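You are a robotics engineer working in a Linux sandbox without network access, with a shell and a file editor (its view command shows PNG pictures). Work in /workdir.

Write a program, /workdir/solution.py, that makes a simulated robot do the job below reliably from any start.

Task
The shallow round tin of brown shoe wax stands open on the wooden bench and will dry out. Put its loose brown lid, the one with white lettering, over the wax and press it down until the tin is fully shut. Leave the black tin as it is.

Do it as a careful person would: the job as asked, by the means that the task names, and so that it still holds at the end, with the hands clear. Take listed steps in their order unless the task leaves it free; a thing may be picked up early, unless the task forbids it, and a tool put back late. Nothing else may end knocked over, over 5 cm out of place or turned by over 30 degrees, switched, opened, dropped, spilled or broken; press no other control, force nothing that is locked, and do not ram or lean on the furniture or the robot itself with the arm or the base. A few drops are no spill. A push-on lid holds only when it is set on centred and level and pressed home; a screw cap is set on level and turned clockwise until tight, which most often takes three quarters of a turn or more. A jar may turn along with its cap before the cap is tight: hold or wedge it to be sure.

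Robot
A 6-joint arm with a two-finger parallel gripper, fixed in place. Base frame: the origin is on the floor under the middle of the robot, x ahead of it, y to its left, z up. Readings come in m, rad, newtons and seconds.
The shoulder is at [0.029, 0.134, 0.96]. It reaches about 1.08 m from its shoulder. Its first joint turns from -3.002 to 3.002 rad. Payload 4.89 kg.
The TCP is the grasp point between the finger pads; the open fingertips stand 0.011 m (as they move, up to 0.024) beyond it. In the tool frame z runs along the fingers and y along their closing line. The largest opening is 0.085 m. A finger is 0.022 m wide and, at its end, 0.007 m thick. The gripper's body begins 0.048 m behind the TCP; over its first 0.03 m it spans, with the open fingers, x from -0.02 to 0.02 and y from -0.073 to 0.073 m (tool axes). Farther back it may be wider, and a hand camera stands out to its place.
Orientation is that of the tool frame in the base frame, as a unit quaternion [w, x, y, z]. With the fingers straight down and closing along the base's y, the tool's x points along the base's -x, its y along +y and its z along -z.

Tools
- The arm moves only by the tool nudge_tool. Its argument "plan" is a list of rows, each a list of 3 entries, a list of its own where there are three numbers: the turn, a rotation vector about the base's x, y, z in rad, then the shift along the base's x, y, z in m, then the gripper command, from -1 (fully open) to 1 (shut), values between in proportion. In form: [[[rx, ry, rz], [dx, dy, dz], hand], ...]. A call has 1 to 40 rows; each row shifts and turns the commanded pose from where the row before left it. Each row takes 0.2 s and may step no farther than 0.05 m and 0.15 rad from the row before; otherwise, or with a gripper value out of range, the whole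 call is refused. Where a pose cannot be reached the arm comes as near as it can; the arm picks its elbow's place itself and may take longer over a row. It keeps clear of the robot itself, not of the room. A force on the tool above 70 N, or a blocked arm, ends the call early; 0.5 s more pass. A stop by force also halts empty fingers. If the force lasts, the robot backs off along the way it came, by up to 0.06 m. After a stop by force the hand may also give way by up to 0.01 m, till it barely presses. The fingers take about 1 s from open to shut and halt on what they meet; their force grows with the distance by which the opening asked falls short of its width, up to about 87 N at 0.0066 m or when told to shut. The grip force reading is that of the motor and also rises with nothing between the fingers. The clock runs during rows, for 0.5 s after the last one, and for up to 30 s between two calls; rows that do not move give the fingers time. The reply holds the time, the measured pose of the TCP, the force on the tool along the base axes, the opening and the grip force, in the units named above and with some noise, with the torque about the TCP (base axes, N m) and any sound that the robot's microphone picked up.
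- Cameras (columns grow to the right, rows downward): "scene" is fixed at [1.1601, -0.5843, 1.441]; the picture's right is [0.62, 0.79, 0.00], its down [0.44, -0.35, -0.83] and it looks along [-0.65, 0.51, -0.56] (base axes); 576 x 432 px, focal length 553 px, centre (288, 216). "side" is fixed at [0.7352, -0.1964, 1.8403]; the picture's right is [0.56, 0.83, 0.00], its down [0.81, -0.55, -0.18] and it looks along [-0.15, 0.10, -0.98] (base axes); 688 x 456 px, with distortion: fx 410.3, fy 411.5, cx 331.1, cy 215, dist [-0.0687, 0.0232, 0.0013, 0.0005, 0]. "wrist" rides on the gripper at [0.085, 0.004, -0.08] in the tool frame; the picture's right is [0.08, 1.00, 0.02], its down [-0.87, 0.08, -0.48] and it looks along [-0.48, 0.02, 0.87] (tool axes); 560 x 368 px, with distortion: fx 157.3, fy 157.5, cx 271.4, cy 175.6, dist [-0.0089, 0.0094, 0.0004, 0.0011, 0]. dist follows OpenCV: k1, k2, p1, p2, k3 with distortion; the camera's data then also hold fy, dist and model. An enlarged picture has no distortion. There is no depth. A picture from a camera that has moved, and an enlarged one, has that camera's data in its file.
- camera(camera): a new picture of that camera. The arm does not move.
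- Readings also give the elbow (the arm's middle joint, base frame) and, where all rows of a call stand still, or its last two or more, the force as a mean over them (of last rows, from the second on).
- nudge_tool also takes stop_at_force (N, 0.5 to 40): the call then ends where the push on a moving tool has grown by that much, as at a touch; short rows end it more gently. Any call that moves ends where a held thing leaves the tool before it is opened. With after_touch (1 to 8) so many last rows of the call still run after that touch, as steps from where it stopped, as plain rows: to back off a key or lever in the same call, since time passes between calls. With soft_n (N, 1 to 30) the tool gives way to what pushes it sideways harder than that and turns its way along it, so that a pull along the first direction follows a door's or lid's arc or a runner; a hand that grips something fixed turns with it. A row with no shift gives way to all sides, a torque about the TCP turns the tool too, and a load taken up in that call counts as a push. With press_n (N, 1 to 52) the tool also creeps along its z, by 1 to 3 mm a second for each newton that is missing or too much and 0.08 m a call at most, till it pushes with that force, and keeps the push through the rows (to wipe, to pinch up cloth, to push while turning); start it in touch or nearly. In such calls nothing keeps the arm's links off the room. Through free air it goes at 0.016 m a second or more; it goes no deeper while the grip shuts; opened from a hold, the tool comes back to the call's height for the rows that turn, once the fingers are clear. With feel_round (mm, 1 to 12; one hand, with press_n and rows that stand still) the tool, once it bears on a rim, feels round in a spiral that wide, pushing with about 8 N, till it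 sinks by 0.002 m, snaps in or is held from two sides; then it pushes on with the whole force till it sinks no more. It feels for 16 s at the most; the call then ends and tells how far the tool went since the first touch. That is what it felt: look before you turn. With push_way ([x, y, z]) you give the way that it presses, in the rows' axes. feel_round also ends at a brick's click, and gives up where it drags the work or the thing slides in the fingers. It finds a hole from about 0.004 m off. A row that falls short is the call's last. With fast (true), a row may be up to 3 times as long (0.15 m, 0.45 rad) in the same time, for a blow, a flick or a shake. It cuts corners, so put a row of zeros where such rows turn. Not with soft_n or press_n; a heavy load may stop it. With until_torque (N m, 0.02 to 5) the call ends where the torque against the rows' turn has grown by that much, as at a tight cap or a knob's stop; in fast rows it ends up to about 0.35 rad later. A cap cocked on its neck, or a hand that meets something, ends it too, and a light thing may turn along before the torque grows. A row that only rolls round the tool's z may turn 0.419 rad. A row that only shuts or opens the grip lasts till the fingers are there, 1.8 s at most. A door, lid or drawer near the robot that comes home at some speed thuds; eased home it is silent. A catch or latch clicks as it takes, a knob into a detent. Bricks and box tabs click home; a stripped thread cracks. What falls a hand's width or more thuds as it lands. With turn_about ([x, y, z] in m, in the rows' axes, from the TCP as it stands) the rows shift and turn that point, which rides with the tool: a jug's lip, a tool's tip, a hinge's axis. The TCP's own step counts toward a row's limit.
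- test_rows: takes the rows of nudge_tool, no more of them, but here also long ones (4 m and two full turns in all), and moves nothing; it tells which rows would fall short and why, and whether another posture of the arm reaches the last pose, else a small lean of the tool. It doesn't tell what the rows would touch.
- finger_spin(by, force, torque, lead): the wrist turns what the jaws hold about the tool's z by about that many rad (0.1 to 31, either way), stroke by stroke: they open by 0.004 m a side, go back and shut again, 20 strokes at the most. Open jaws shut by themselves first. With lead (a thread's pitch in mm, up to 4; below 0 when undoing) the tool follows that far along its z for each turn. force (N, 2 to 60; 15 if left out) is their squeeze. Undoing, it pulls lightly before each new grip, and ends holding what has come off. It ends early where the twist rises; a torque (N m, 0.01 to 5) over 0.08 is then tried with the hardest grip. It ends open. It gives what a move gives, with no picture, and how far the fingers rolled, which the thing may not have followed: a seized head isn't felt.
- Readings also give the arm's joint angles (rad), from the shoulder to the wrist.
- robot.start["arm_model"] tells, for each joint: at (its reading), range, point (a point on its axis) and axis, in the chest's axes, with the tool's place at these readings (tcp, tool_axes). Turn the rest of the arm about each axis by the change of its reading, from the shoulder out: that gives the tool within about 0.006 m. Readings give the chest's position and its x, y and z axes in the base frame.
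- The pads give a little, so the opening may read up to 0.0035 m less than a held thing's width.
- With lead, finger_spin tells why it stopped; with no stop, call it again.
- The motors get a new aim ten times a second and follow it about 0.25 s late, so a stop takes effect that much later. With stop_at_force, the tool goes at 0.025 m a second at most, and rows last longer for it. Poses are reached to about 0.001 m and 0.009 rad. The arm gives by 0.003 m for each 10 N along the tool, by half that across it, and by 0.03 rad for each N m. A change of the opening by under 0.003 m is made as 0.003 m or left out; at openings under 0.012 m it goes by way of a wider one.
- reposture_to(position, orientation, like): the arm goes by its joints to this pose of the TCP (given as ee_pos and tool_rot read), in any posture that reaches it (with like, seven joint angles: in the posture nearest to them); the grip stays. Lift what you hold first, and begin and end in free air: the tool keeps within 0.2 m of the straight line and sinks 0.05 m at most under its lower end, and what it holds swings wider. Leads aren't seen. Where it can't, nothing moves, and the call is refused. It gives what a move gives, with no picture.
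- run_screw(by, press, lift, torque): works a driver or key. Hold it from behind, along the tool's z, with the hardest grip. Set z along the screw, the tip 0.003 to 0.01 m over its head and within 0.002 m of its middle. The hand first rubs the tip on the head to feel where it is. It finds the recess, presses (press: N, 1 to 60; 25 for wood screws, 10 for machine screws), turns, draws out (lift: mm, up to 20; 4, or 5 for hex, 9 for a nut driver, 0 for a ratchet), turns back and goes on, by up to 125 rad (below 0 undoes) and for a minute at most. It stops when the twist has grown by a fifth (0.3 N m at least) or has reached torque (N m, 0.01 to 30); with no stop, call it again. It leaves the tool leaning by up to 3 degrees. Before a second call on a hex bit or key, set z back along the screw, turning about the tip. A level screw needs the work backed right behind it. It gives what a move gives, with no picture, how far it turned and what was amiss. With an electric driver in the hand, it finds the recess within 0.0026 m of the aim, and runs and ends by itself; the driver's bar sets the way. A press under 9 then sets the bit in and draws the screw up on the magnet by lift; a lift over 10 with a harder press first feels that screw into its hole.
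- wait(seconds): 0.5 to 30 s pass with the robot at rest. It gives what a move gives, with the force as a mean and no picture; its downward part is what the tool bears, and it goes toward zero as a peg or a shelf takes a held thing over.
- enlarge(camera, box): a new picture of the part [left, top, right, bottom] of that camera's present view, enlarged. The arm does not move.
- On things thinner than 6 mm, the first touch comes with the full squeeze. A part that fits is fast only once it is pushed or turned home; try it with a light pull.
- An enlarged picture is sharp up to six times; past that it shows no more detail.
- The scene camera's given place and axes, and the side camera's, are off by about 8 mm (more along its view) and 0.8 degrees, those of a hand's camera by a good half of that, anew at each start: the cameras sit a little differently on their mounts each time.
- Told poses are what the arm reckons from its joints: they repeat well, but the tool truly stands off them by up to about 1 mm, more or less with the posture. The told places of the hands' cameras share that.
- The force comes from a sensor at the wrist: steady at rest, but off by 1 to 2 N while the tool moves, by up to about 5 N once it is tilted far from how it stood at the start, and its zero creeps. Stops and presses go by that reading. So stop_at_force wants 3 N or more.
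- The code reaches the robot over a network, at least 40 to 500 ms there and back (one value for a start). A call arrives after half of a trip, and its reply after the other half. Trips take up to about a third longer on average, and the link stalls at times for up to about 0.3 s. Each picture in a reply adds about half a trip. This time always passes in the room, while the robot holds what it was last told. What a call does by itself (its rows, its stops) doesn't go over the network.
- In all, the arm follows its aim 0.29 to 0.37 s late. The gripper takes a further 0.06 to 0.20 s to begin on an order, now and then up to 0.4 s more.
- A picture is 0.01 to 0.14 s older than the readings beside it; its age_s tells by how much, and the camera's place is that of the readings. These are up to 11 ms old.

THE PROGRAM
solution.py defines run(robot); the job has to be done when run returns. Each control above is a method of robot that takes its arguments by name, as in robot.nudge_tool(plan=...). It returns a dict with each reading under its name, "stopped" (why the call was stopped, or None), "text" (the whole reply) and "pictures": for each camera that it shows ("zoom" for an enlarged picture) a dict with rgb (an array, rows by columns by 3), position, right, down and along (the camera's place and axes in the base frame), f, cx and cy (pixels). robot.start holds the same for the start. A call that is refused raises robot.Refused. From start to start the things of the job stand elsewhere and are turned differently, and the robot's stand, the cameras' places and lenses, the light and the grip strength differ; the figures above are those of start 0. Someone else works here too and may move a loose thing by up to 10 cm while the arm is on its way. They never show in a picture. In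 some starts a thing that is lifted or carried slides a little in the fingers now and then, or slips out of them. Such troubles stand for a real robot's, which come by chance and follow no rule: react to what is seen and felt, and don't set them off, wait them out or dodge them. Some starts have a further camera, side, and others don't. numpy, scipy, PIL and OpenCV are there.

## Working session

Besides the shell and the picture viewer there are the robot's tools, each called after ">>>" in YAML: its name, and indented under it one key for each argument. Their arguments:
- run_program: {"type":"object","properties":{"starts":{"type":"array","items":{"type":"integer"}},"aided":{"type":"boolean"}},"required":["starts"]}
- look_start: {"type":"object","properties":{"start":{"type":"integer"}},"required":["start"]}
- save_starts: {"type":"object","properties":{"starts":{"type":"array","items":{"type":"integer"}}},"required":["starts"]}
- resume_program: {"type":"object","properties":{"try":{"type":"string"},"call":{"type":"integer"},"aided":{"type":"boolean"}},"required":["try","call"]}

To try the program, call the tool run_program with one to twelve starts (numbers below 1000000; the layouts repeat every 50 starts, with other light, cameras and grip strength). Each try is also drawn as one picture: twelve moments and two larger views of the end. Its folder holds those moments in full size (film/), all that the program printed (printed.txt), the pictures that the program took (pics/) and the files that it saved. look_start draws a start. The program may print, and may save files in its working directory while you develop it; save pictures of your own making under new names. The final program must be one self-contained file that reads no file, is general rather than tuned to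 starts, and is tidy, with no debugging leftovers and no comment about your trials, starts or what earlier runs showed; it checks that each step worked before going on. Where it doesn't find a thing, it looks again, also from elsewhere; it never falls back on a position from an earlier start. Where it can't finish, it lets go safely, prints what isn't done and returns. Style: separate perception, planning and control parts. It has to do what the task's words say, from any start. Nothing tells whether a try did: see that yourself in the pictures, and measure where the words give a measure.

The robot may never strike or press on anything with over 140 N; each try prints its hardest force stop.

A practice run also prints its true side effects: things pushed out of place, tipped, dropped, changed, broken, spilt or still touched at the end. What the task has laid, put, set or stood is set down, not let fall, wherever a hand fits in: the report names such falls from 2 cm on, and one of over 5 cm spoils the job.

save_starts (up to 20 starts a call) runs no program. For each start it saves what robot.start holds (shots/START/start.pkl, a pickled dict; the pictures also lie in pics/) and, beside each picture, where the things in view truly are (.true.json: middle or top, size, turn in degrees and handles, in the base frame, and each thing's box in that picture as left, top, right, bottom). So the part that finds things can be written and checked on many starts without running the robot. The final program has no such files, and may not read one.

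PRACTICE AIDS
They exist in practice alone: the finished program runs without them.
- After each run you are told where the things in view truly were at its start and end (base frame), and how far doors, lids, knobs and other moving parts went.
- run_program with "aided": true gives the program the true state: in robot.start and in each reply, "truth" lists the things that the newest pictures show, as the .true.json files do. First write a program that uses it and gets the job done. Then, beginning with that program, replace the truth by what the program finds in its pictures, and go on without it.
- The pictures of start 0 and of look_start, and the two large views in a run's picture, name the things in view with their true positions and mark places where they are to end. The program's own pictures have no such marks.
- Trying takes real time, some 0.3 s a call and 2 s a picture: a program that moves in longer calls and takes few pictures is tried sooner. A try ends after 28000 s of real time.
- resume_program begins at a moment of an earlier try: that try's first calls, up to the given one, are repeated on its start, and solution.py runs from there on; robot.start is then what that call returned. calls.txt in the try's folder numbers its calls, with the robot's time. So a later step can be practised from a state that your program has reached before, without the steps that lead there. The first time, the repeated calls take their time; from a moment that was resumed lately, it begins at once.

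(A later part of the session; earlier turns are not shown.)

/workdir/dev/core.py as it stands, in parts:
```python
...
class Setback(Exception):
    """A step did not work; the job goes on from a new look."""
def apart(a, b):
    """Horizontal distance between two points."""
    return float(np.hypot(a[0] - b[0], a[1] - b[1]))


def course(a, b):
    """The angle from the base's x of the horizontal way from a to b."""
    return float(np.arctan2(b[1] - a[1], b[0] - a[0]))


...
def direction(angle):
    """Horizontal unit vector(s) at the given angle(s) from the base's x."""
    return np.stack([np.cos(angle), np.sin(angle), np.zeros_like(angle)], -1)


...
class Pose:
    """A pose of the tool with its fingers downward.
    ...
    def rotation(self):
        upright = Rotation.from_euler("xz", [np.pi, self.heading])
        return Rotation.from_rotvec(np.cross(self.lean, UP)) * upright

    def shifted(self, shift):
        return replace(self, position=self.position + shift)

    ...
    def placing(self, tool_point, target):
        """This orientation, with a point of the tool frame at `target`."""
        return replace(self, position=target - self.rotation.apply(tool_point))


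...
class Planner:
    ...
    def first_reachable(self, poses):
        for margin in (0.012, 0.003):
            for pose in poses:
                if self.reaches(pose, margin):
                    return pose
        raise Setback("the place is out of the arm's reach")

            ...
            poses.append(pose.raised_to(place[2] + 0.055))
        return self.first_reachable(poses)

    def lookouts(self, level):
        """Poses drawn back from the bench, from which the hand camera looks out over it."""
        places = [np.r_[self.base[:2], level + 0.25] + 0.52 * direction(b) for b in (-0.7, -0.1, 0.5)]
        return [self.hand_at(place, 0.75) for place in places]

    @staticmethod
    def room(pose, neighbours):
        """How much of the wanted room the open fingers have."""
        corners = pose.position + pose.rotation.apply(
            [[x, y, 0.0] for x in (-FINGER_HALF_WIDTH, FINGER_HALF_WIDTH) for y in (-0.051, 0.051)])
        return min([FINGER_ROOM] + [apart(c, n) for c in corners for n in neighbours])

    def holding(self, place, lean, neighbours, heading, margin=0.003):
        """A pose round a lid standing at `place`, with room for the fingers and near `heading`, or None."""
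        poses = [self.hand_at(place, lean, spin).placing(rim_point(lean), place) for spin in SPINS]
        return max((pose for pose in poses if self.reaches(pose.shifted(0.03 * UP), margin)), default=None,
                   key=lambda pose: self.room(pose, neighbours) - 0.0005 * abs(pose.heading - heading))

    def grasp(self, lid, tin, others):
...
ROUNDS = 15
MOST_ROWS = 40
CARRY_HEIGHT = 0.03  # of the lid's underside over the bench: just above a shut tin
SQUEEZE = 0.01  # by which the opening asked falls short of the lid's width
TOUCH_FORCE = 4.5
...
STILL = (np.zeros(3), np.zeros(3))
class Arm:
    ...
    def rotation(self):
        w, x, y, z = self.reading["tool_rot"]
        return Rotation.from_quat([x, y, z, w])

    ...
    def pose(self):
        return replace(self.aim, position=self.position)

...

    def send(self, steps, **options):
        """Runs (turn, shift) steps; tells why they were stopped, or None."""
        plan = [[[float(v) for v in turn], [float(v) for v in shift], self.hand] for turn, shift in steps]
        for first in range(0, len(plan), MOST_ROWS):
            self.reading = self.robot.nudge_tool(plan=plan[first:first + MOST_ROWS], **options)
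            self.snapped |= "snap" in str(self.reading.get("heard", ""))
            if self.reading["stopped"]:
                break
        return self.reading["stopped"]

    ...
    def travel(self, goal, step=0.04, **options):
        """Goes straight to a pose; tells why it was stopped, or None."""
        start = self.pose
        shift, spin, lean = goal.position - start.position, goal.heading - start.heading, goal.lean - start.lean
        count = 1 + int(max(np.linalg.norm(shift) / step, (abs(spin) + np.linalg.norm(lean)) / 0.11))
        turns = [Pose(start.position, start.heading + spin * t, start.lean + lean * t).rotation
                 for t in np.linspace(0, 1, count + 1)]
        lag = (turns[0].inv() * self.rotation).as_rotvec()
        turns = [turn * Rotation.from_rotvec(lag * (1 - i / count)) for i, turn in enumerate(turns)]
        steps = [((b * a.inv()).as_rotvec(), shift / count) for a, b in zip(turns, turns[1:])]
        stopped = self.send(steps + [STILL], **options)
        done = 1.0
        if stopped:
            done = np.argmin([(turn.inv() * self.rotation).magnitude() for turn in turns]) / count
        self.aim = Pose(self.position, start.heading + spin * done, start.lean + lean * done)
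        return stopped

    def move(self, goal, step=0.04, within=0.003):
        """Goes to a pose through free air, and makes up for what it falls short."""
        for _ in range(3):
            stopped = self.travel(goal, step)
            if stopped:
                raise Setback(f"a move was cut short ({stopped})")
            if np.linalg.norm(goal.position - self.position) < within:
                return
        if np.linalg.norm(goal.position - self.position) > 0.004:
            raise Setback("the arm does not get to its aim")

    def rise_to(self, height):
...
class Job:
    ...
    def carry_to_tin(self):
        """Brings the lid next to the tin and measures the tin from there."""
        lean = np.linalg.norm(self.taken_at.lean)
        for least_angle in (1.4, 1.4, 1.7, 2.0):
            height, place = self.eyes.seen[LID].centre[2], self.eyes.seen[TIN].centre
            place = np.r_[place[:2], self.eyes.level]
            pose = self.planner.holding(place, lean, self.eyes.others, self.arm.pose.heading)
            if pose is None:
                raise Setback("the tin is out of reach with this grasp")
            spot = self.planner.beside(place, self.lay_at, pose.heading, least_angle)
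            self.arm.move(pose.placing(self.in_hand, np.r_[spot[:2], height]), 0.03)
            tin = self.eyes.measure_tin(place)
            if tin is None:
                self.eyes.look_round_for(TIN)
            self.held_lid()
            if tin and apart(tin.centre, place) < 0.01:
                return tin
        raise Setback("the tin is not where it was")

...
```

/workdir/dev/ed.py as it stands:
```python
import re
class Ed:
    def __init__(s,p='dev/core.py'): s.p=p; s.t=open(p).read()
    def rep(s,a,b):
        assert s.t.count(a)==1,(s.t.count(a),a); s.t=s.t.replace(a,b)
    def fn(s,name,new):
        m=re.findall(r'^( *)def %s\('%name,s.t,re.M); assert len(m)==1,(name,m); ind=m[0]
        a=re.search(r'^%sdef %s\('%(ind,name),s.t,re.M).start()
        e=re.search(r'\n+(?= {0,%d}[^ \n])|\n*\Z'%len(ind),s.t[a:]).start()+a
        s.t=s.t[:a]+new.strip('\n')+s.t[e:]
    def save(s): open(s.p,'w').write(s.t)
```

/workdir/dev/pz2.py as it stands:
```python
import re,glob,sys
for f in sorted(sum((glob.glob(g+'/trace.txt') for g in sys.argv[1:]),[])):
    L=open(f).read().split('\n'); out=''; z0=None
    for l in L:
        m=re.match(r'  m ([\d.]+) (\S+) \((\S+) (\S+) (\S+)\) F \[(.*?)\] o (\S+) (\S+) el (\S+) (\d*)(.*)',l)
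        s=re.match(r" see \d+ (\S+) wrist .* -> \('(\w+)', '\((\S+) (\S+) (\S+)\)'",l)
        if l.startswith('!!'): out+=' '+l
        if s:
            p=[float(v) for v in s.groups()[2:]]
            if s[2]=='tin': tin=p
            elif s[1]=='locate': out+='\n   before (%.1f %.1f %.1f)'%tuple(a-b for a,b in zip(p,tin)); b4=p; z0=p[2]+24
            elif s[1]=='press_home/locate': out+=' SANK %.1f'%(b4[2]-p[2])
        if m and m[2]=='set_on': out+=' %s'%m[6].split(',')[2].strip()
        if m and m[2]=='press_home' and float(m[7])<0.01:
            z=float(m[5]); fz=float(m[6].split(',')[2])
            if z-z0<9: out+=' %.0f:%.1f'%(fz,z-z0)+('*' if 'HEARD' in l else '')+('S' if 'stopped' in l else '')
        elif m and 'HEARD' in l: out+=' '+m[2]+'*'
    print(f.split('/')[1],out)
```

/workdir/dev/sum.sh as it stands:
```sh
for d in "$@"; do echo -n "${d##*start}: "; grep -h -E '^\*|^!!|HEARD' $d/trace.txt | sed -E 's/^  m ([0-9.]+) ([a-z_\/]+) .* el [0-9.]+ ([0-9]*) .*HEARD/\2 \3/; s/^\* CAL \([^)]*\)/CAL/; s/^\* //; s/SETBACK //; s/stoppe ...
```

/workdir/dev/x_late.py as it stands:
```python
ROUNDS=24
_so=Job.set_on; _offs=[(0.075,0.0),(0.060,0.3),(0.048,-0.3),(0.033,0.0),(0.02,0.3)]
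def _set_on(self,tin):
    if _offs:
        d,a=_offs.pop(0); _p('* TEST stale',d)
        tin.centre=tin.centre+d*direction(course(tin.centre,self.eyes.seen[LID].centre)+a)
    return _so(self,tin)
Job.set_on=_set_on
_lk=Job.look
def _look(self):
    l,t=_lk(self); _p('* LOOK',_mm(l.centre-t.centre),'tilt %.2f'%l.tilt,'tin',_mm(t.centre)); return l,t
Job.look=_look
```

```bash
cd /workdir && python3 dev/pz2.py 'runs/032*' | cut -c1-260; cp dev/core.py dev/final_v4.py; cat dev/core.py dev/wrap.py dev/x_late.py > solution.py
```

```text
032_start14  0.8 0.2 0.7 0.8 0.9 2.6 4.5 1.3
   before (-0.2 0.7 10.1) 1:7.1 1:4.0 2:1.8 7:1.7 11:1.6 14:1.6 18:1.5 23:1.5 28:1.4 31:0.3* 9:0.6 SANK 1.4
032_start17  0.0 0.2 0.3 0.8 0.6 2.0 4.0 1.3
   before (0.1 -1.3 9.7) 0:7.9 1:4.9 1:1.7 3:-0.3 7:-1.3* 12:-1.3 17:-1.3 22:-1.4 0:2.3 SANK 1.2
032_start205  -0.2 0.2 0.3 0.1 1.9 4.5 0.8
   before (0.3 -1.0 9.5) 0:7.6 0:5.0 0:1.8 2:-0.3 8:-0.5 11:-0.6 15:-1.4* 20:-1.4 0:2.4 SANK 0.9
032_start27  0.3 0.3 0.5 0.4 2.7 5.0 1.1
   before (-1.0 0.2 9.1) 0:7.4 0:4.4 0:1.7 1:-0.8 6:-1.1 10:-2.2* 17:-2.3 22:-2.3 0:2.8 SANK 1.2
032_start33  2.0 2.3 2.3 2.2 3.1 4.6 6.5 3.7
   before (-0.7 -1.4 9.4) 2:8.7 3:6.1 2:2.6 6:2.0 10:1.9 13:1.8 16:0.7* 20:0.6 25:0.6 3:0.9 SANK 1.2
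032_start36  -0.9 -1.4 -1.5 -1.5 -0.5 1.2 2.9 -0.5
   before (0.0 -0.3 9.8) -0:7.9 -0:5.1 -0:1.7 2:-0.6 6:-0.7 10:-0.7 16:-0.8 21:-0.8 26:-0.9 30:-1.0 36:-1.0 39:-1.9* 12:-1.8 -1:7.0 SANK 1.0
032_start43  -0.3 0.8 0.3 0.7 0.5 1.3 2.7 4.5 2.6
   before (1.8 -1.8 9.8) -0:7.6 -0:4.6 0:1.3 2:0.5 8:0.3 13:0.0 16:-0.8* 22:-0.9 -1:3.1 SANK 1.3
032_start44  -0.3 0.1 0.3 0.1 0.6 2.0 4.2 1.0
   before (-0.5 -0.1 9.7) 0:7.0 0:4.0 2:1.8 6:1.6 11:1.5 13:0.6* 16:0.6 21:0.5 0:1.1 SANK 1.1
032_start49  -1.8 -0.6 -0.8 -1.1 -0.1 1.6 2.9 -0.5
   before (0.1 -0.1 9.6) -1:6.6 -1:3.8 2:1.6 6:1.5 10:1.5 14:1.4 18:1.4 22:1.3 26:1.2 31:1.2 34:1.1 38:1.1 43:1.1 46:0.1* 24:0.4 2:0.6 SANK 1.2
032_start86  -0.8 -0.7 -0.6 -0.7 0.2 1.8 3.6 0.1
   before (0.0 -0.6 9.6) 0:7.6 -0:4.7 0:1.6 1:-0.4 6:-0.6 9:-1.6* 14:-1.7 19:-1.7 24:-1.7 -0:-1.0 SANK 1.1
032_start93  0.0 -0.1 0.0 -0.3 1.4 2.7 4.3 1.1
   before (0.4 0.0 9.8) 0:7.4 -0:4.4 -0:1.2 3:0.0 7:-0.2 10:-1.2* 16:-1.2 21:-1.2 -0:2.8 SANK 1.5
032_start99  -0.4 0.1 -0.3 0.1 0.6 2.0 4.0 1.1
   before (-0.3 0.1 9.2) -0:7.2 -0:3.9 2:1.9 7:1.8 10:1.7 14:1.6 17:0.8* 21:0.8 0:1.3 SANK 1.1
```

>>> run_program:
  starts: [0,33,36]
  aided: true

```text
start 0: the program ran to its end; ended at 415 s after 321 calls; force stops 0; side effects: none; picture: runs/033_start0/film.png
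truly, at the start (base frame, m): shoe wax tin middle [0.829, -0.195, 0.886], turned 52.0 degrees
truly, at the end (base frame, m): shoe wax tin middle [0.828, -0.195, 0.886], turned 52.0 degrees; wax tin lid middle [0.828, -0.195, 0.898], turned -91.0 degrees; wax tin lid middle [0.874, -0.066, 0.898], turned -96.0 degrees; shoe wax tin middle [0.874, -0.066, 0.886], turned -96.0 degrees; tea towel middle [1.137, -0.054, 0.879], its own corners [[1.032, 0.147, 0.884], [0.999, -0.205, 0.882], [1.225, -0.245, 0.882], [1.259, 0.108, 0.879]], 100% lying open; checked napkin middle [1.13, -0.422, 0.878], its own corners [[1.007, -0.286, 0.878], [0.994, -0.545, 0.879], [1.254, -0.558, 0.878], [1.266, -0.298, 0.878]], 100% lying open
The brown tin is shut.

start 33: the program ran to its end; ended at 541 s after 416 calls; force stops 0; side effects: none; picture: runs/033_start33/film.png
truly, at the start (base frame, m): shoe wax tin middle [1.037, -0.32, 0.885], turned 108.0 degrees
truly, at the end (base frame, m): shoe wax tin middle [1.037, -0.319, 0.885], turned 108.0 degrees; wax tin lid middle [1.037, -0.319, 0.897], turned -78.0 degrees; wax tin lid middle [0.92, -0.129, 0.897], turned -86.0 degrees; shoe wax tin middle [0.92, -0.129, 0.885], turned -86.0 degrees; checked napkin middle [1.221, -0.279, 0.877], its own corners [[1.076, -0.165, 0.877], [1.107, -0.423, 0.877], [1.365, -0.393, 0.877], [1.335, -0.135, 0.877]], 100% lying open; flannel middle [1.199, -0.614, 0.88], its own corners [[1.1, -0.509, 0.88], [1.094, -0.706, 0.88], [1.292, -0.714, 0.881], [1.299, -0.517, 0.88]], 100% lying open; dosing cup middle [1.353, -0.563, 0.908], turned -61.0 degrees; tea towel middle [1.167, 0.085, 0.878], its own corners [[1.03, 0.266, 0.883], [1.056, -0.087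, 0.881], [1.285, -0.089, 0.881], [1.261, 0.265, 0.878]], 100% lying open
The brown tin is shut.

start 36: the program crashed; ended at 91 s after 83 calls; force stops 0; side effects: wax brown lid is still touched; picture: runs/033_start36/film.png
truly, at the start (base frame, m): shoe wax tin middle [0.781, -0.495, 0.891], turned 26.0 degrees
truly, at the end (base frame, m): shoe wax tin middle [0.782, -0.495, 0.891], turned 25.0 degrees; wax tin lid middle [0.779, -0.567, 0.914], turned -102.0 degrees; wax tin lid middle [0.869, -0.306, 0.903], turned -95.0 degrees; shoe wax tin middle [0.869, -0.306, 0.891], turned -95.0 degrees; flannel middle [1.076, -0.788, 0.886], its own corners [[0.993, -0.67, 0.886], [0.957, -0.864, 0.886], [1.152, -0.901, 0.887], [1.188, -0.708, 0.886]], 100% lying open; checked napkin middle [1.146, -0.461, 0.883], its own corners [[1.021, -0.327, 0.883], [1.012, -0.586, 0.883], [1.272, -0.595, 0.883], [1.281, -0.335, 0.883]], 100% lying open
ution.py", line 658, in run
    if self.advance():
       ~~~~~~~~~~~~^^
  File "solution.py", line 677, in advance
    tin = self.carry_to_tin()
  File "solution.py", line 854, in carry_to_tin
    self.arm.move(pose.placing(self.in_hand, np.r_[spot[:2], height]), 0.03)
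    ~~~~~~~~~~~~~^^^^^^^^^^^^^^^^^^^^^^^^^^^^^^^^^^^^^^^^^^^^^^^^^^^^^^^^^^^
  File "solution.py", line 598, in move
    stopped = self.travel(goal, step)
  File "solution.py", line 588, in travel
    stopped = self.send(steps + [STILL], **options)
  File "solution.py", line 568, in send
    self.reading = self.robot.nudge_tool(plan=plan[first:first + MOST_ROWS], **options)
                   ~~~~~~~~~~~~~~~~~~~~~^^^^^^^^^^^^^^^^^^^^^^^^^^^^^^^^^^^^^^^^^^^^^^^
  File "solution.py", line 941, in call
    try: r = getattr(s.r, n)(**k)
             ~~~~~~~~~~~~~~~^^^^^
           ~~~~~~~~~~~~^^
Refused: row 1 steps farther than a row can; nothing moved

During handling of the above exception, another exception occurred:

Traceback (most recent call last):
  File "solution.py", line 971, in run
    try: _run(rob)
         ~~~~^^^^^
  File "solution.py", line 921, in run
    problem = Job(robot).run()
  File "solution.py", line 664, in run
    self.let_go()
    ~~~~~~~~~~~^^
  File "solution.py", line 912, in let_go
    arm.travel(arm.pose.raised_to(self.eyes.level + CARRY_HEIGHT), 0.012)
    ~~~~~~~~~~^^^^^^^^^^^^^^^^^^^^^^^^^^^^^^^^^^^^^^^^^^^^^^^^^^^^^^^^^^^
  File "solution.py", line 588, in travel
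    stopped = self.send(steps + [STILL], **options)
  File "solution.py", line 568, in send
    self.reading = self.robot.nudge_tool(plan=plan[first:first + MOST_ROWS], **options)
                   ~~~~~~~~~~~~~~~~~~~~~^^^^^^^^^^^^^^^^^^^^^^^^^^^^^^^^^^^^^^^^^^^^^^^
  File "solution.py", line 941, in call
    try: r = getattr(s.r, n)(**k)
             ~~~~~~~~~~~~~~~^^^^^
Refused: row 1 steps farther than a row can; nothing moved
```

```bash
cd /workdir && tail -60 runs/033_start36/trace.txt | head -24 | cut -c1-220; grep -B14 -m1 REFUSED runs/033_start36/trace.txt | cut -c1-200; python3 - <<'EOF'
import pickle,numpy as np
from scipy.spatial.transform import Rotation as R
log,_=pickle.load(open('runs/033_start36/log.pkl','rb'))
prev=None
for i,(n,k,r) in enumerate(log):
    if 'tool_rot' not in r: continue
    w,x,y,z=r['tool_rot']; rot=R.from_quat([x,y,z,w])
    if prev is not None and i>60:
        c=prev
        for row in k['plan']: c=R.from_rotvec(row[0])*c
        print(i,len(k['plan']),'short by',np.round((c*rot.inv()).as_rotvec(),3),r['joint angles'],r.get("joints allow a turn about the tool's z of"),r['stopped'])
    prev=rot
print(log[-1][2]['text'][:300])
for i in range(len(log)-1,0,-1):
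    if 'tool_rot' in log[i][2]: print(log[i][2]['text']); break
EOF
```

```text
  m 89.0 pick_up (762.8 -565.8 927.8) F [-0.3, -0.1, -1.1] o 0.0764 64.8 el 0.358   
 see 80 pick_up/held_lid wrist (762.7 -566.7 920.4) -> ('lid', '(762.3 -567.7 920.4)', 0.0, 'tool', '(1.2 0.7 7.5)')
  m 90.7 carry_to_tin (778.6 -565.8 927.1) F [-0.4, 0.0, -0.3] o 0.0764 72.8 el 0.084   
!! REFUSED nudge_tool row 1 steps farther than a row can; nothing moved
!! REFUSED nudge_tool row 1 steps farther than a row can; nothing moved
!! CRASH Traceback (most recent call last):
  File "solution.py", line 658, in run
    if self.advance():
       ~~~~~~~~~~~~^^
  File "solution.py", line 677, in advance
    tin = self.carry_to_tin()
  File "solution.py", line 854, in carry_to_tin
    self.arm.move(pose.placing(self.in_hand, np.r_[spot[:2], height]), 0.03)
    ~~~~~~~~~~~~~^^^^^^^^^^^^^^^^^^^^^^^^^^^^^^^^^^^^^^^^^^^^^^^^^^^^^^^^^^^
  File "solution.py", line 598, in move
    stopped = self.travel(goal, step)
  File "solution.py", line 588, in travel
    stopped = self.send(steps + [STILL], **options)
  File "solution.py", line 568, in send
    self.reading = self.robot.nudge_tool(plan=plan[first:first + MOST_ROWS], **options)
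                   ~~~~~~~~~~~~~~~~~~~~~^^^^^^^^^^^^^^^^^^^^^^^^^^^^^^^^^^^^^^^^^^^^^^^
  File "solution.py", line 941, in call
    try: r = getattr(s.r, n)(**k)
             ~~~~~~~~~~~~~~~^^^^^
 see 70 look wrist (783.1 -495.6 900.9) -> ('tin', '(781.2 -495.0 899.9)', 0.0, 'tool', '(-2.6 -73.1 71.8)')
 see 71 look wrist (691.1 -505.6 900.9) -> None
* LOOK (-18.2 -73.3 -7.3) tilt 0.00 tin (781.2 -495.0 899.9)
* GRASP lean 5.0 spin 5.32
  m 77.6 pick_up (758.3 -564.5 939.8) F [-0.7, 0.0, 0.1] o 0.0852 0.0 el 0.372   
  m 80.5 pick_up (761.5 -565.1 931.2) F [-0.6, 0.1, -0.5] o 0.0852 0.1 el 0.386   
 see 74 pick_up wrist (763.0 -568.2 892.6) -> ('lid', '(763.1 -568.0 892.7)', 0.0, 'tool', '(-0.3 -1.0 38.7)')
  m 82.3 pick_up (763.1 -566.0 911.4) F [-0.7, 0.3, -0.3] o 0.0852 0.1 el 0.405   
  m 84.6 pick_up/grasp_by_touch (763.1 -567.4 895.4) F [-1.1, -0.1, 0.7] o 0.0852 0.4 el 0.454  stopped in row 8: the force on the tool changed by as much a 
  m 85.7 pick_up/grasp_by_touch (763.3 -567.3 899.7) F [-1.0, -0.1, -0.5] o 0.0852 0.0 el 0.442   
  m 87.5 pick_up (763.1 -567.1 900.1) F [0.0, -0.6, 2.0] o 0.0768 73.1 el 0.443   
  m 89.0 pick_up (762.8 -565.8 927.8) F [-0.3, -0.1, -1.1] o 0.0764 64.8 el 0.358   
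 see 80 pick_up/held_lid wrist (762.7 -566.7 920.4) -> ('lid', '(762.3 -567.7 920.4)', 0.0, 'tool', '(1.2 0.7 7.5)')
  m 90.7 carry_to_tin (778.6 -565.8 927.1) F [-0.4, 0.0, -0.3] o 0.0764 72.8 el 0.084   
!! REFUSED nudge_tool row 1 steps farther than a row can; nothing moved
61 2 short by [0.001 0.002 0.003] [-0.871, 0.909, 0.0, 0.853, 2.077, 1.415, 2.702] [0.349, -5.76] None
62 5 short by [ 0.004 -0.004  0.001] [-0.845, 1.018, 0.0, 0.459, 1.559, 1.545, 2.779] [0.175, -5.76] None
64 2 short by [-0.002  0.    -0.   ] [-0.845, 1.019, 0.0, 0.459, 1.559, 1.545, 2.779] [0.175, -5.76] None
65 2 short by [ 0.     0.003 -0.001] [-0.846, 1.012, 0.0, 0.471, 1.567, 1.536, 2.777] [0.175, -5.76] None
66 2 short by [-0.001 -0.002  0.001] [-0.84, 1.098, 0.0, 0.332, 1.466, 1.557, 2.782] [0.175, -5.76] None
72 40 short by [-0.003  0.001 -0.007] [-0.82, 1.122, 0.0, 0.372, 1.559, 1.606, -1.463] [4.363, -1.571] None
73 11 short by [ 0.002  0.007 -0.   ] [-0.815, 1.127, 0.0, 0.386, 1.585, 1.618, -2.52] [5.585, -0.524] None
75 3 short by [ 0.004 -0.005  0.003] [-0.812, 1.143, 0.0, 0.405, 1.614, 1.627, -2.508] [5.411, -0.524] None
76 8 short by [-0.003  0.006  0.003] [-0.815, 1.14, 0.0, 0.454, 1.663, 1.618, -2.512] [5.585, -0.524] stopped in row 8: the force on the tool changed by as much as was asked; the commanded pose now lies on the row's line, as far along as the tool got
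77 2 short by [-0.002  0.003  0.003] [-0.815, 1.14, 0.0, 0.442, 1.653, 1.62, -2.512] [5.585, -0.524] None
78 2 short by [0.003 0.    0.   ] [-0.815, 1.138, 0.0, 0.443, 1.653, 1.62, -2.512] [5.585, -0.524] None
79 4 short by [ 0.001 -0.006 -0.005] [-0.812, 1.145, 0.0, 0.358, 1.569, 1.627, -2.519] [5.585, -0.524] None
81 9 short by [-0.     0.007 -0.622] [-0.799, 1.281, 0.0, 0.084, 1.431, 1.627, -2.358] [5.411, -0.698] None
time_s: 90.7
ee_pos: [0.7786, -0.5658, 0.9271]
tool_rot: [-0.028, -0.702, 0.711, -0.032]
ft_force: [-0.4, 0.0, -0.3]
ft_torque: [0.0, -0.07, 0.0]
opening: 0.0764
grip_force: 72.8
joint angles: [-0.799, 1.281, 0.0, 0.084, 1.431, 1.627, -2.358]
elbow: [0.3491, -0.2871, 1.082]
out of reach, approached 
time_s: 90.7
ee_pos: [0.7786, -0.5658, 0.9271]
tool_rot: [-0.028, -0.702, 0.711, -0.032]
ft_force: [-0.4, 0.0, -0.3]
ft_torque: [0.0, -0.07, 0.0]
opening: 0.0764
grip_force: 72.8
joint angles: [-0.799, 1.281, 0.0, 0.084, 1.431, 1.627, -2.358]
elbow: [0.3491, -0.2871, 1.082]
out of reach, approached as far as the arm can: row 2 (row 2: joint 3 at its end (1 is at the shoulder); short by 0.008 m and 0.052 rad)
joints allow a turn about the tool's z of: [5.411, -0.698]
chest position: [0.0001, 0.0001, 0.9599]
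chest axes: [[1.0, 0.0, 0.0], [0.0, 1.0, 0.0], [0.0, 0.0, 1.0]]
```

```bash
cd /workdir && python3 - <<'EOF'
import sys; sys.path.insert(0,'dev')
from ed import Ed
e=Ed()
e.rep('''    @staticmethod
    def beside(place, toward, heading, least_angle):
        """A spot next to the tin from which a hand holding the lid sees the wax: not right beyond it."""
        angle = (course(place, toward) - heading + np.pi) % (2 * np.pi) - np.pi
        return place + 0.105 * direction(heading + np.copysign(max(abs(angle), least_angle), angle))
''','''    def beside(self, pose, toward, least_angle):
        """A pose over the tin, shifted aside so that the held lid does not hide the wax from the camera."""
        ways = direction(pose.heading + np.linspace(least_angle, 2 * np.pi - least_angle, 36))
        poses = [pose.shifted(0.105 * way) for way in ways]
        return self.first_reachable(sorted(poses, key=lambda aside: apart(aside.position, toward)))
''')
e.rep('''            spot = self.planner.beside(place, self.lay_at, pose.heading, least_angle)
            self.arm.move(pose.placing(self.in_hand, np.r_[spot[:2], height]), 0.03)
''','''            over = pose.placing(self.in_hand, np.r_[place[:2], height])
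            self.arm.move(self.planner.beside(over, self.lay_at, least_angle), 0.03)
''')
e.rep('''        """Goes straight to a pose; tells why it was stopped, or None."""
''','''        """Goes straight toward a pose; tells why it was stopped, or None. It may also fall short."""
''')
e.rep('''        count = 1 + int(max(np.linalg.norm(shift) / step, (abs(spin) + np.linalg.norm(lean)) / 0.11))
        turns = [Pose(start.position, start.heading + spin * t, start.lean + lean * t).rotation
                 for t in np.linspace(0, 1, count + 1)]
        lag = (turns[0].inv() * self.rotation).as_rotvec()
        turns = [turn * Rotation.from_rotvec(lag * (1 - i / count)) for i, turn in enumerate(turns)]
        steps = [((b * a.inv()).as_rotvec(), shift / count) for a, b in zip(turns, turns[1:])]
        stopped = self.send(steps + [STILL], **options)
        done = 1.0
        if stopped:
            done = np.argmin([(turn.inv() * self.rotation).magnitude() for turn in turns]) / count
        self.aim = Pose(self.position, start.heading + spin * done, start.lean + lean * done)
        return stopped
''','''        lag = (start.rotation.inv() * self.rotation).as_rotvec()
        angle = abs(spin) + np.linalg.norm(lean) + np.linalg.norm(lag)
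        count = 1 + int(max(np.linalg.norm(shift) / step, angle / 0.11))
        way = [Pose(start.position + shift * t, start.heading + spin * t, start.lean + lean * t)
               for t in np.linspace(0, 1, count + 1)]
        turns = [pose.rotation * Rotation.from_rotvec(lag * (1 - i / count)) for i, pose in enumerate(way)]
        steps = [((b * a.inv()).as_rotvec(), shift / count) for a, b in zip(turns, turns[1:])]
        stopped = self.send(steps + [STILL], **options)
        self.aim = goal if self.turned_from(goal) < TURN_TOLERANCE else min(way, key=self.turned_from)
        return stopped
''')
e.rep('''            if np.linalg.norm(goal.position - self.position) < within:
                return
        if np.linalg.norm(goal.position - self.position) > 0.004:
            raise Setback("the arm does not get to its aim")
''','''            miss = np.linalg.norm(goal.position - self.position)
            if miss < within:
                break
        if miss > 0.004 or self.turned_from(goal) > TURN_TOLERANCE:
            raise Setback("the arm does not get to its aim")
''')
e.rep('''    def send(self, steps, **options):
''','''    def turned_from(self, pose):
        return (pose.rotation.inv() * self.rotation).magnitude()

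    def send(self, steps, **options):
''')
e.rep('''MOST_ROWS = 40
''','''MOST_ROWS = 40
TURN_TOLERANCE = 0.05  # rad
''')
e.save()
EOF
python3 - <<'EOF'
# how often did calls fall short, and how far is the reached turn from the commanded one?
import pickle,glob,numpy as np
from scipy.spatial.transform import Rotation as R
errs=[]
for f in sorted(glob.glob('/workdir/runs/0[123]*/log.pkl')):
    log,_=pickle.load(open(f,'rb')); prev=None
    for i,(n,k,r) in enumerate(log):
        if 'tool_rot' not in r: continue
        w,x,y,z=r['tool_rot']; rot=R.from_quat([x,y,z,w])
        if 'out of reach' in r['text']: print(f.split('/')[3],i,len(k['plan']),r['text'].split('can: ')[1].split('\n')[0][:110])
        elif prev is not None and not r['stopped'] and 'plan' in k:
            c=prev
            for row in k['plan']: c=R.from_rotvec(row[0])*c
            errs.append((c*rot.inv()).magnitude())
        prev=rot
print(len(errs),np.round(np.percentile(errs,[50,90,99,99.9,100]),4))
EOF
cat dev/core.py dev/wrap.py dev/x_late.py > solution.py
```

```text
031_start44 80 9 row 8 (row 8: joint 6 at its end (1 is at the shoulder); short by 0.031 m and 0.017 rad)
031_start44 81 2 row 1 (row 1: joint 6 at its end (1 is at the shoulder); short by 0.022 m and 0.017 rad)
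031_start44 82 2 row 1 (row 1: joint 6 at its end (1 is at the shoulder); short by 0.014 m and 0.035 rad)
031_start44 121 9 row 8 (row 8: joint 6 at its end (1 is at the shoulder); short by 0.022 m and 0.017 rad)
031_start44 122 2 row 1 (row 1: joint 6 at its end (1 is at the shoulder); short by 0.013 m and 0.035 rad)
031_start44 123 2 row 1 (row 1: joint 6 at its end (1 is at the shoulder); short by 0.009 m and 0.035 rad)
031_start44 161 9 row 8 (row 8: joint 6 at its end (1 is at the shoulder); short by 0.032 m and 0.017 rad)
031_start44 162 2 row 1 (row 1: joint 6 at its end (1 is at the shoulder); short by 0.022 m and 0.017 rad)
031_start44 163 2 row 1 (row 1: joint 6 at its end (1 is at the shoulder); short by 0.013 m and 0.035 rad)
031_start44 201 9 row 8 (row 8: joint 6 at its end (1 is at the shoulder); short by 0.022 m and 0.017 rad)
031_start44 202 2 row 1 (row 1: joint 6 at its end (1 is at the shoulder); short by 0.013 m and 0.035 rad)
031_start44 203 2 row 1 (row 1: joint 6 at its end (1 is at the shoulder); short by 0.009 m and 0.035 rad)
031_start44 242 9 row 8 (row 8: joint 6 at its end (1 is at the shoulder); short by 0.032 m and 0.017 rad)
031_start44 243 2 row 1 (row 1: joint 6 at its end (1 is at the shoulder); short by 0.022 m and 0.017 rad)
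031_start44 244 2 row 1 (row 1: joint 6 at its end (1 is at the shoulder); short by 0.013 m and 0.035 rad)
031_start44 282 9 row 8 (row 8: joint 6 at its end (1 is at the shoulder); short by 0.022 m and 0.017 rad)
031_start44 283 2 row 1 (row 1: joint 6 at its end (1 is at the shoulder); short by 0.013 m and 0.035 rad)
031_start44 284 2 row 1 (row 1: joint 6 at its end (1 is at the shoulder); short by 0.009 m and 0.035 rad)
031_start44 322 9 row 8 (row 8: joint 6 at its end (1 is at the shoulder); short by 0.031 m and 0.017 rad)
031_start44 323 2 row 1 (row 1: joint 6 at its end (1 is at the shoulder); short by 0.022 m and 0.017 rad)
031_start44 324 2 row 1 (row 1: joint 6 at its end (1 is at the shoulder); short by 0.013 m and 0.035 rad)
031_start44 362 9 row 8 (row 8: joint 6 at its end (1 is at the shoulder); short by 0.022 m and 0.017 rad)
031_start44 363 2 row 1 (row 1: joint 6 at its end (1 is at the shoulder); short by 0.013 m and 0.035 rad)
031_start44 364 2 row 1 (row 1: joint 6 at its end (1 is at the shoulder); short by 0.009 m and 0.035 rad)
031_start44 402 9 row 8 (row 8: joint 6 at its end (1 is at the shoulder); short by 0.022 m and 0.017 rad)
031_start44 403 2 row 1 (row 1: joint 6 at its end (1 is at the shoulder); short by 0.013 m and 0.035 rad)
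031_start44 404 2 row 1 (row 1: joint 6 at its end (1 is at the shoulder); short by 0.009 m and 0.035 rad)
031_start49 88 12 row 9 (row 9: joint 6 at its end (1 is at the shoulder); short by 0.014 m and 0.017 rad)
031_start49 89 4 row 1 (row 1: joint 6 at its end (1 is at the shoulder); short by 0.012 m and 0.017 rad)
031_start49 90 3 row 1 (row 1: joint 6 at its end (1 is at the shoulder); short by 0.025 m and 0.035 rad)
031_start49 129 12 row 9 (row 9: joint 6 at its end (1 is at the shoulder); short by 0.014 m and 0.017 rad)
031_start49 130 4 row 1 (row 1: joint 6 at its end (1 is at the shoulder); short by 0.012 m and 0.017 rad)
031_start49 131 3 row 1 (row 1: joint 6 at its end (1 is at the shoulder); short by 0.025 m and 0.035 rad)
031_start49 169 12 row 9 (row 9: joint 6 at its end (1 is at the shoulder); short by 0.014 m and 0.017 rad)
031_start49 170 4 row 1 (row 1: joint 6 at its end (1 is at the shoulder); short by 0.012 m and 0.017 rad)
031_start49 171 3 row 1 (row 1: joint 6 at its end (1 is at the shoulder); short by 0.025 m and 0.035 rad)
031_start49 209 12 row 9 (row 9: joint 6 at its end (1 is at the shoulder); short by 0.026 m and 0.017 rad)
031_start49 210 4 row 1 (row 1: joint 6 at its end (1 is at the shoulder); short by 0.013 m and 0.017 rad)
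031_start49 211 3 row 1 (row 1: joint 6 at its end (1 is at the shoulder); short by 0.031 m and 0.017 rad)
031_start49 249 12 row 9 (row 9: joint 6 at its end (1 is at the shoulder); short by 0.014 m and 0.017 rad)
031_start49 250 4 row 1 (row 1: joint 6 at its end (1 is at the shoulder); short by 0.021 m and 0.017 rad)
031_start49 251 3 row 1 (row 1: joint 6 at its end (1 is at the shoulder); short by 0.031 m and 0.017 rad)
031_start49 290 12 row 9 (row 9: joint 6 at its end (1 is at the shoulder); short by 0.014 m and 0.017 rad)
031_start49 291 4 row 1 (row 1: joint 6 at its end (1 is at the shoulder); short by 0.012 m and 0.017 rad)
031_start49 292 3 row 1 (row 1: joint 6 at its end (1 is at the shoulder); short by 0.025 m and 0.035 rad)
031_start49 331 12 row 9 (row 9: joint 6 at its end (1 is at the shoulder); short by 0.026 m and 0.017 rad)
031_start49 332 4 row 1 (row 1: joint 6 at its end (1 is at the shoulder); short by 0.013 m and 0.017 rad)
031_start49 333 3 row 1 (row 1: joint 6 at its end (1 is at the shoulder); short by 0.031 m and 0.017 rad)
031_start49 371 12 row 9 (row 9: joint 6 at its end (1 is at the shoulder); short by 0.014 m and 0.017 rad)
031_start49 372 4 row 1 (row 1: joint 6 at its end (1 is at the shoulder); short by 0.02 m and 0.017 rad)
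031_start49 373 3 row 1 (row 1: joint 6 at its end (1 is at the shoulder); short by 0.031 m and 0.017 rad)
031_start49 411 12 row 9 (row 9: joint 6 at its end (1 is at the shoulder); short by 0.014 m and 0.017 rad)
031_start49 412 4 row 1 (row 1: joint 6 at its end (1 is at the shoulder); short by 0.021 m and 0.017 rad)
031_start49 413 3 row 1 (row 1: joint 6 at its end (1 is at the shoulder); short by 0.031 m and 0.017 rad)
031_start49 452 12 row 9 (row 9: joint 6 at its end (1 is at the shoulder); short by 0.014 m and 0.017 rad)
031_start49 453 4 row 1 (row 1: joint 6 at its end (1 is at the shoulder); short by 0.02 m and 0.017 rad)
031_start49 454 3 row 1 (row 1: joint 6 at its end (1 is at the shoulder); short by 0.031 m and 0.017 rad)
031_start49 518 12 row 9 (row 9: joint 6 at its end (1 is at the shoulder); short by 0.026 m and 0.017 rad)
031_start49 519 4 row 1 (row 1: joint 6 at its end (1 is at the shoulder); short by 0.013 m and 0.017 rad)
031_start49 520 3 row 1 (row 1: joint 6 at its end (1 is at the shoulder); short by 0.031 m and 0.017 rad)
033_start36 81 9 row 2 (row 2: joint 3 at its end (1 is at the shoulder); short by 0.008 m and 0.052 rad)
5307 [0.004  0.0082 0.0152 0.0407 0.0514]
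```

>>> run_program:
  starts: [36,23,9,49,11,1]
  aided: true

```text
start 36: the program ran to its end; ended at 1200 s after 1090 calls; force stops 0; side effects: wax brown lid on the floor; picture: runs/034_start36/film.png
truly, at the start (base frame, m): shoe wax tin middle [0.781, -0.495, 0.891], turned 26.0 degrees
truly, at the end (base frame, m): shoe wax tin middle [0.781, -0.495, 0.891], turned 26.0 degrees
Not done: the brown tin is not shut, as the brown lid is not to be seen.

start 23: the program ran to its end; ended at 499 s after 405 calls; force stops 0; side effects: none; picture: runs/034_start23/film.png
truly, at the start (base frame, m): shoe wax tin middle [0.902, -0.55, 0.888], turned -154.0 degrees; wax tin lid middle [0.823, -0.236, 0.9], turned -91.0 degrees; shoe wax tin middle [0.823, -0.236, 0.888], turned -91.0 degrees
truly, at the end (base frame, m): shoe wax tin middle [0.902, -0.55, 0.888], turned -154.0 degrees; wax tin lid middle [0.902, -0.55, 0.9], turned -99.0 degrees; flannel middle [1.062, -0.73, 0.883], its own corners [[0.972, -0.618, 0.883], [0.95, -0.813, 0.883], [1.147, -0.837, 0.884], [1.169, -0.642, 0.883]], 100% lying open; checked napkin middle [1.11, -0.398, 0.88], its own corners [[0.976, -0.273, 0.88], [0.985, -0.533, 0.88], [1.245, -0.523, 0.88], [1.235, -0.264, 0.88]], 100% lying open; wax tin lid middle [0.823, -0.236, 0.9], turned -91.0 degrees; shoe wax tin middle [0.823, -0.236, 0.888], turned -91.0 degrees; dosing cup middle [1.255, -0.667, 0.911], turned -46.0 degrees
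The brown tin is shut.

start 9: the program ran to its end; ended at 460 s after 335 calls; force stops 0; side effects: none; picture: runs/034_start9/film.png
truly, at the start (base frame, m): shoe wax tin middle [0.761, -0.337, 0.896], turned 24.0 degrees; wax tin lid middle [0.817, -0.178, 0.908], turned -91.0 degrees; shoe wax tin middle [0.817, -0.178, 0.896], turned -91.0 degrees
truly, at the end (base frame, m): shoe wax tin middle [0.76, -0.336, 0.896], turned 24.0 degrees; wax tin lid middle [0.76, -0.336, 0.908], turned -109.0 degrees; wax tin lid middle [0.817, -0.178, 0.908], turned -91.0 degrees; shoe wax tin middle [0.817, -0.178, 0.896], turned -91.0 degrees; checked napkin middle [1.102, -0.405, 0.889], its own corners [[0.968, -0.279, 0.889], [0.976, -0.539, 0.889], [1.236, -0.531, 0.889], [1.228, -0.271, 0.889]], 100% lying open
The brown tin is shut.

start 49: the program ran to its end; ended at 432 s after 369 calls; force stops 0; side effects: none; picture: runs/034_start49/film.png
truly, at the start (base frame, m): shoe wax tin middle [0.91, -0.494, 0.879], turned 41.0 degrees
truly, at the end (base frame, m): shoe wax tin middle [0.908, -0.494, 0.879], turned 41.0 degrees; wax tin lid middle [0.908, -0.494, 0.891], turned -94.0 degrees; flannel middle [1.119, -0.638, 0.874], its own corners [[1.024, -0.53, 0.874], [1.011, -0.727, 0.874], [1.209, -0.741, 0.875], [1.222, -0.545, 0.874]], 100% lying open; checked napkin middle [1.151, -0.304, 0.871], its own corners [[1.011, -0.186, 0.871], [1.033, -0.445, 0.871], [1.292, -0.423, 0.871], [1.27, -0.164, 0.871]], 100% lying open; wax tin lid middle [0.854, -0.094, 0.891], turned -88.0 degrees; shoe wax tin middle [0.854, -0.094, 0.879], turned -88.0 degrees; scrubbing brush middle [1.043,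 -0.868, 0.891], turned -109.0 degrees
The brown tin is shut.

start 11: the program ran to its end; ended at 444 s after 355 calls; force stops 0; side effects: none; picture: runs/034_start11/film.png
truly, at the start (base frame, m): shoe wax tin middle [0.997, -0.097, 0.884], turned -88.0 degrees
truly, at the end (base frame, m): shoe wax tin middle [0.993, -0.097, 0.884], turned -86.0 degrees; wax tin lid middle [0.993, -0.097, 0.896], turned -78.0 degrees; wax tin lid middle [0.92, 0.059, 0.896], turned -93.0 degrees; shoe wax tin middle [0.92, 0.059, 0.884], turned -93.0 degrees; tea towel middle [1.175, -0.036, 0.877], its own corners [[1.061, 0.161, 0.882], [1.044, -0.193, 0.88], [1.272, -0.222, 0.88], [1.29, 0.132, 0.877]], 100% lying open; checked napkin middle [1.186, -0.403, 0.876], its own corners [[1.056, -0.273, 0.876], [1.055, -0.533, 0.877], [1.315, -0.533, 0.876], [1.316, -0.273, 0.876]], 100% lying open; powder scoop middle [1.053, 0.238, 0.888], turned -51.0 degrees; clothes peg middle [1.336, -0.139, 0.887], turned -92.0 degrees; clothes peg middle [1.341, -0.06, 0.887], turned -92.0 degrees; clothes peg middle [1.352, -0.14, 0.887], turned 89.0 degrees; clothes peg jaw middle [1.356, -0.064, 0.887], turned to -0.0 degrees (shut 0.0, open 19.0); clothes peg middle [1.336, 0.019, 0.887], turned 87.0 degrees; clothes peg jaw middle [1.361, -0.138, 0.887], turned to -0.0 degrees (shut 0.0, open 19.0); clothes peg middle [1.365, -0.062, 0.887], turned -94.0 degrees; clothes peg jaw middle [1.345, 0.021, 0.887], turned to -0.0 degrees (shut 0.0, open 19.0); clothes peg middle [1.376, -0.142, 0.887], turned 88.0 degrees
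truly, parts that move: clothes peg jaw turns from 0 (shut) to 19 (open) degrees: -0 at the start, -0 to -0 on the way, -0 at the end; clothes peg jaw turns from 0 (shut) to 19 (open) degrees: -0 at the start, -0 to -0 on the way, -0 at the end; clothes peg jaw turns from 0 (shut) to 19 (open) degrees: -0 at the start, -0 to -0 on the way, -0 at the end; clothes peg jaw turns from 0 (shut) to 19 (open) degrees: -0 at the start, -0 to -0 on the way, -0 at the end; clothes peg jaw turns from 0 (shut) to 19 (open) degrees: -0 at the start, -0 to -0 on the way, -0 at the end
The brown tin is shut.

start 1: the program ran to its end; ended at 352 s after 309 calls; force stops 0; side effects: none; picture: runs/034_start1/film.png
truly, at the start (base frame, m): shoe wax tin middle [0.79, -0.389, 0.887], turned -44.0 degrees
truly, at the end (base frame, m): shoe wax tin middle [0.792, -0.387, 0.887], turned -44.0 degrees; wax tin lid middle [0.792, -0.387, 0.899], turned -75.0 degrees; wax tin lid middle [0.854, -0.264, 0.899], turned -92.0 degrees; shoe wax tin middle [0.854, -0.264, 0.887], turned -92.0 degrees; checked napkin middle [1.142, -0.35, 0.879], its own corners [[1.009, -0.223, 0.879], [1.015, -0.483, 0.879], [1.275, -0.477, 0.879], [1.269, -0.217, 0.879]], 100% lying open; flannel middle [1.089, -0.681, 0.882], its own corners [[1.001, -0.568, 0.882], [0.976, -0.763, 0.882], [1.172, -0.79, 0.883], [1.197, -0.594, 0.882]], 100% lying open
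The brown tin is shut.
```

```bash
cd /workdir && bash dev/sum.sh runs/034_start36 | tr ';' '\n'; ls runs/034_start36; cat runs/034_start36/printed.txt | tail -50; cat dev/x_late.py
```

```text
36: CAL r 34.94 misfit 0.13
LOOK (16.7 -135.7 -6.8) tilt 0.00 tin (780.7 -495.1 899.6)
GRASP lean 20.0 spin -0.00
TEST stale 0.075
!!  the lid does not lie centred and level on the tin
LOOK (-17.4 -73.5 0.3) tilt 0.21 tin (780.4 -495.3 899.5)
LOOK (-17.7 -75.2 -7.1) tilt 0.00 tin (781.0 -494.7 899.8)
GRASP lean 5.0 spin 5.46
TEST stale 0.06
set_on/release  thud
!! locate/search the brown lid is not to be seen
!! look/locate/search the brown lid is not to be seen
!! look/locate/search the brown lid is not to be seen
!! look/locate/search the brown lid is not to be seen
!! look/locate/search the brown lid is not to be seen
!! look/locate/search the brown lid is not to be seen
!! look/locate/search the brown lid is not to be seen
!! look/locate/search the brown lid is not to be seen
!! look/locate/search the brown lid is not to be seen
!! look/locate/search the brown lid is not to be seen
!! look/locate/search the brown lid is not to be seen
!! look/locate/search the brown lid is not to be seen
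!! look/locate/search the brown lid is not to be seen
!! look/locate/search the brown lid is not to be seen
!! look/locate/search the brown lid is not to be seen
!! look/locate/search the brown lid is not to be seen
!! look/locate/search the brown lid is not to be seen
!! look/locate/search the brown lid is not to be seen
!! look/locate/search the brown lid is not to be seen
!! look/locate/search the brown lid is not to be seen
!! look/locate/search the brown lid is not to be seen
!! look/locate/search the brown lid is not to be seen

calls.txt
film
film.png
log.pkl
pics
printed.txt
solution.py
trace.txt
Not done: the brown tin is not shut, as the brown lid is not to be seen.
ROUNDS=24
_so=Job.set_on; _offs=[(0.075,0.0),(0.060,0.3),(0.048,-0.3),(0.033,0.0),(0.02,0.3)]
def _set_on(self,tin):
    if _offs:
        d,a=_offs.pop(0); _p('* TEST stale',d)
        tin.centre=tin.centre+d*direction(course(tin.centre,self.eyes.seen[LID].centre)+a)
    return _so(self,tin)
Job.set_on=_set_on
_lk=Job.look
def _look(self):
    l,t=_lk(self); _p('* LOOK',_mm(l.centre-t.centre),'tilt %.2f'%l.tilt,'tin',_mm(t.centre)); return l,t
Job.look=_look
```

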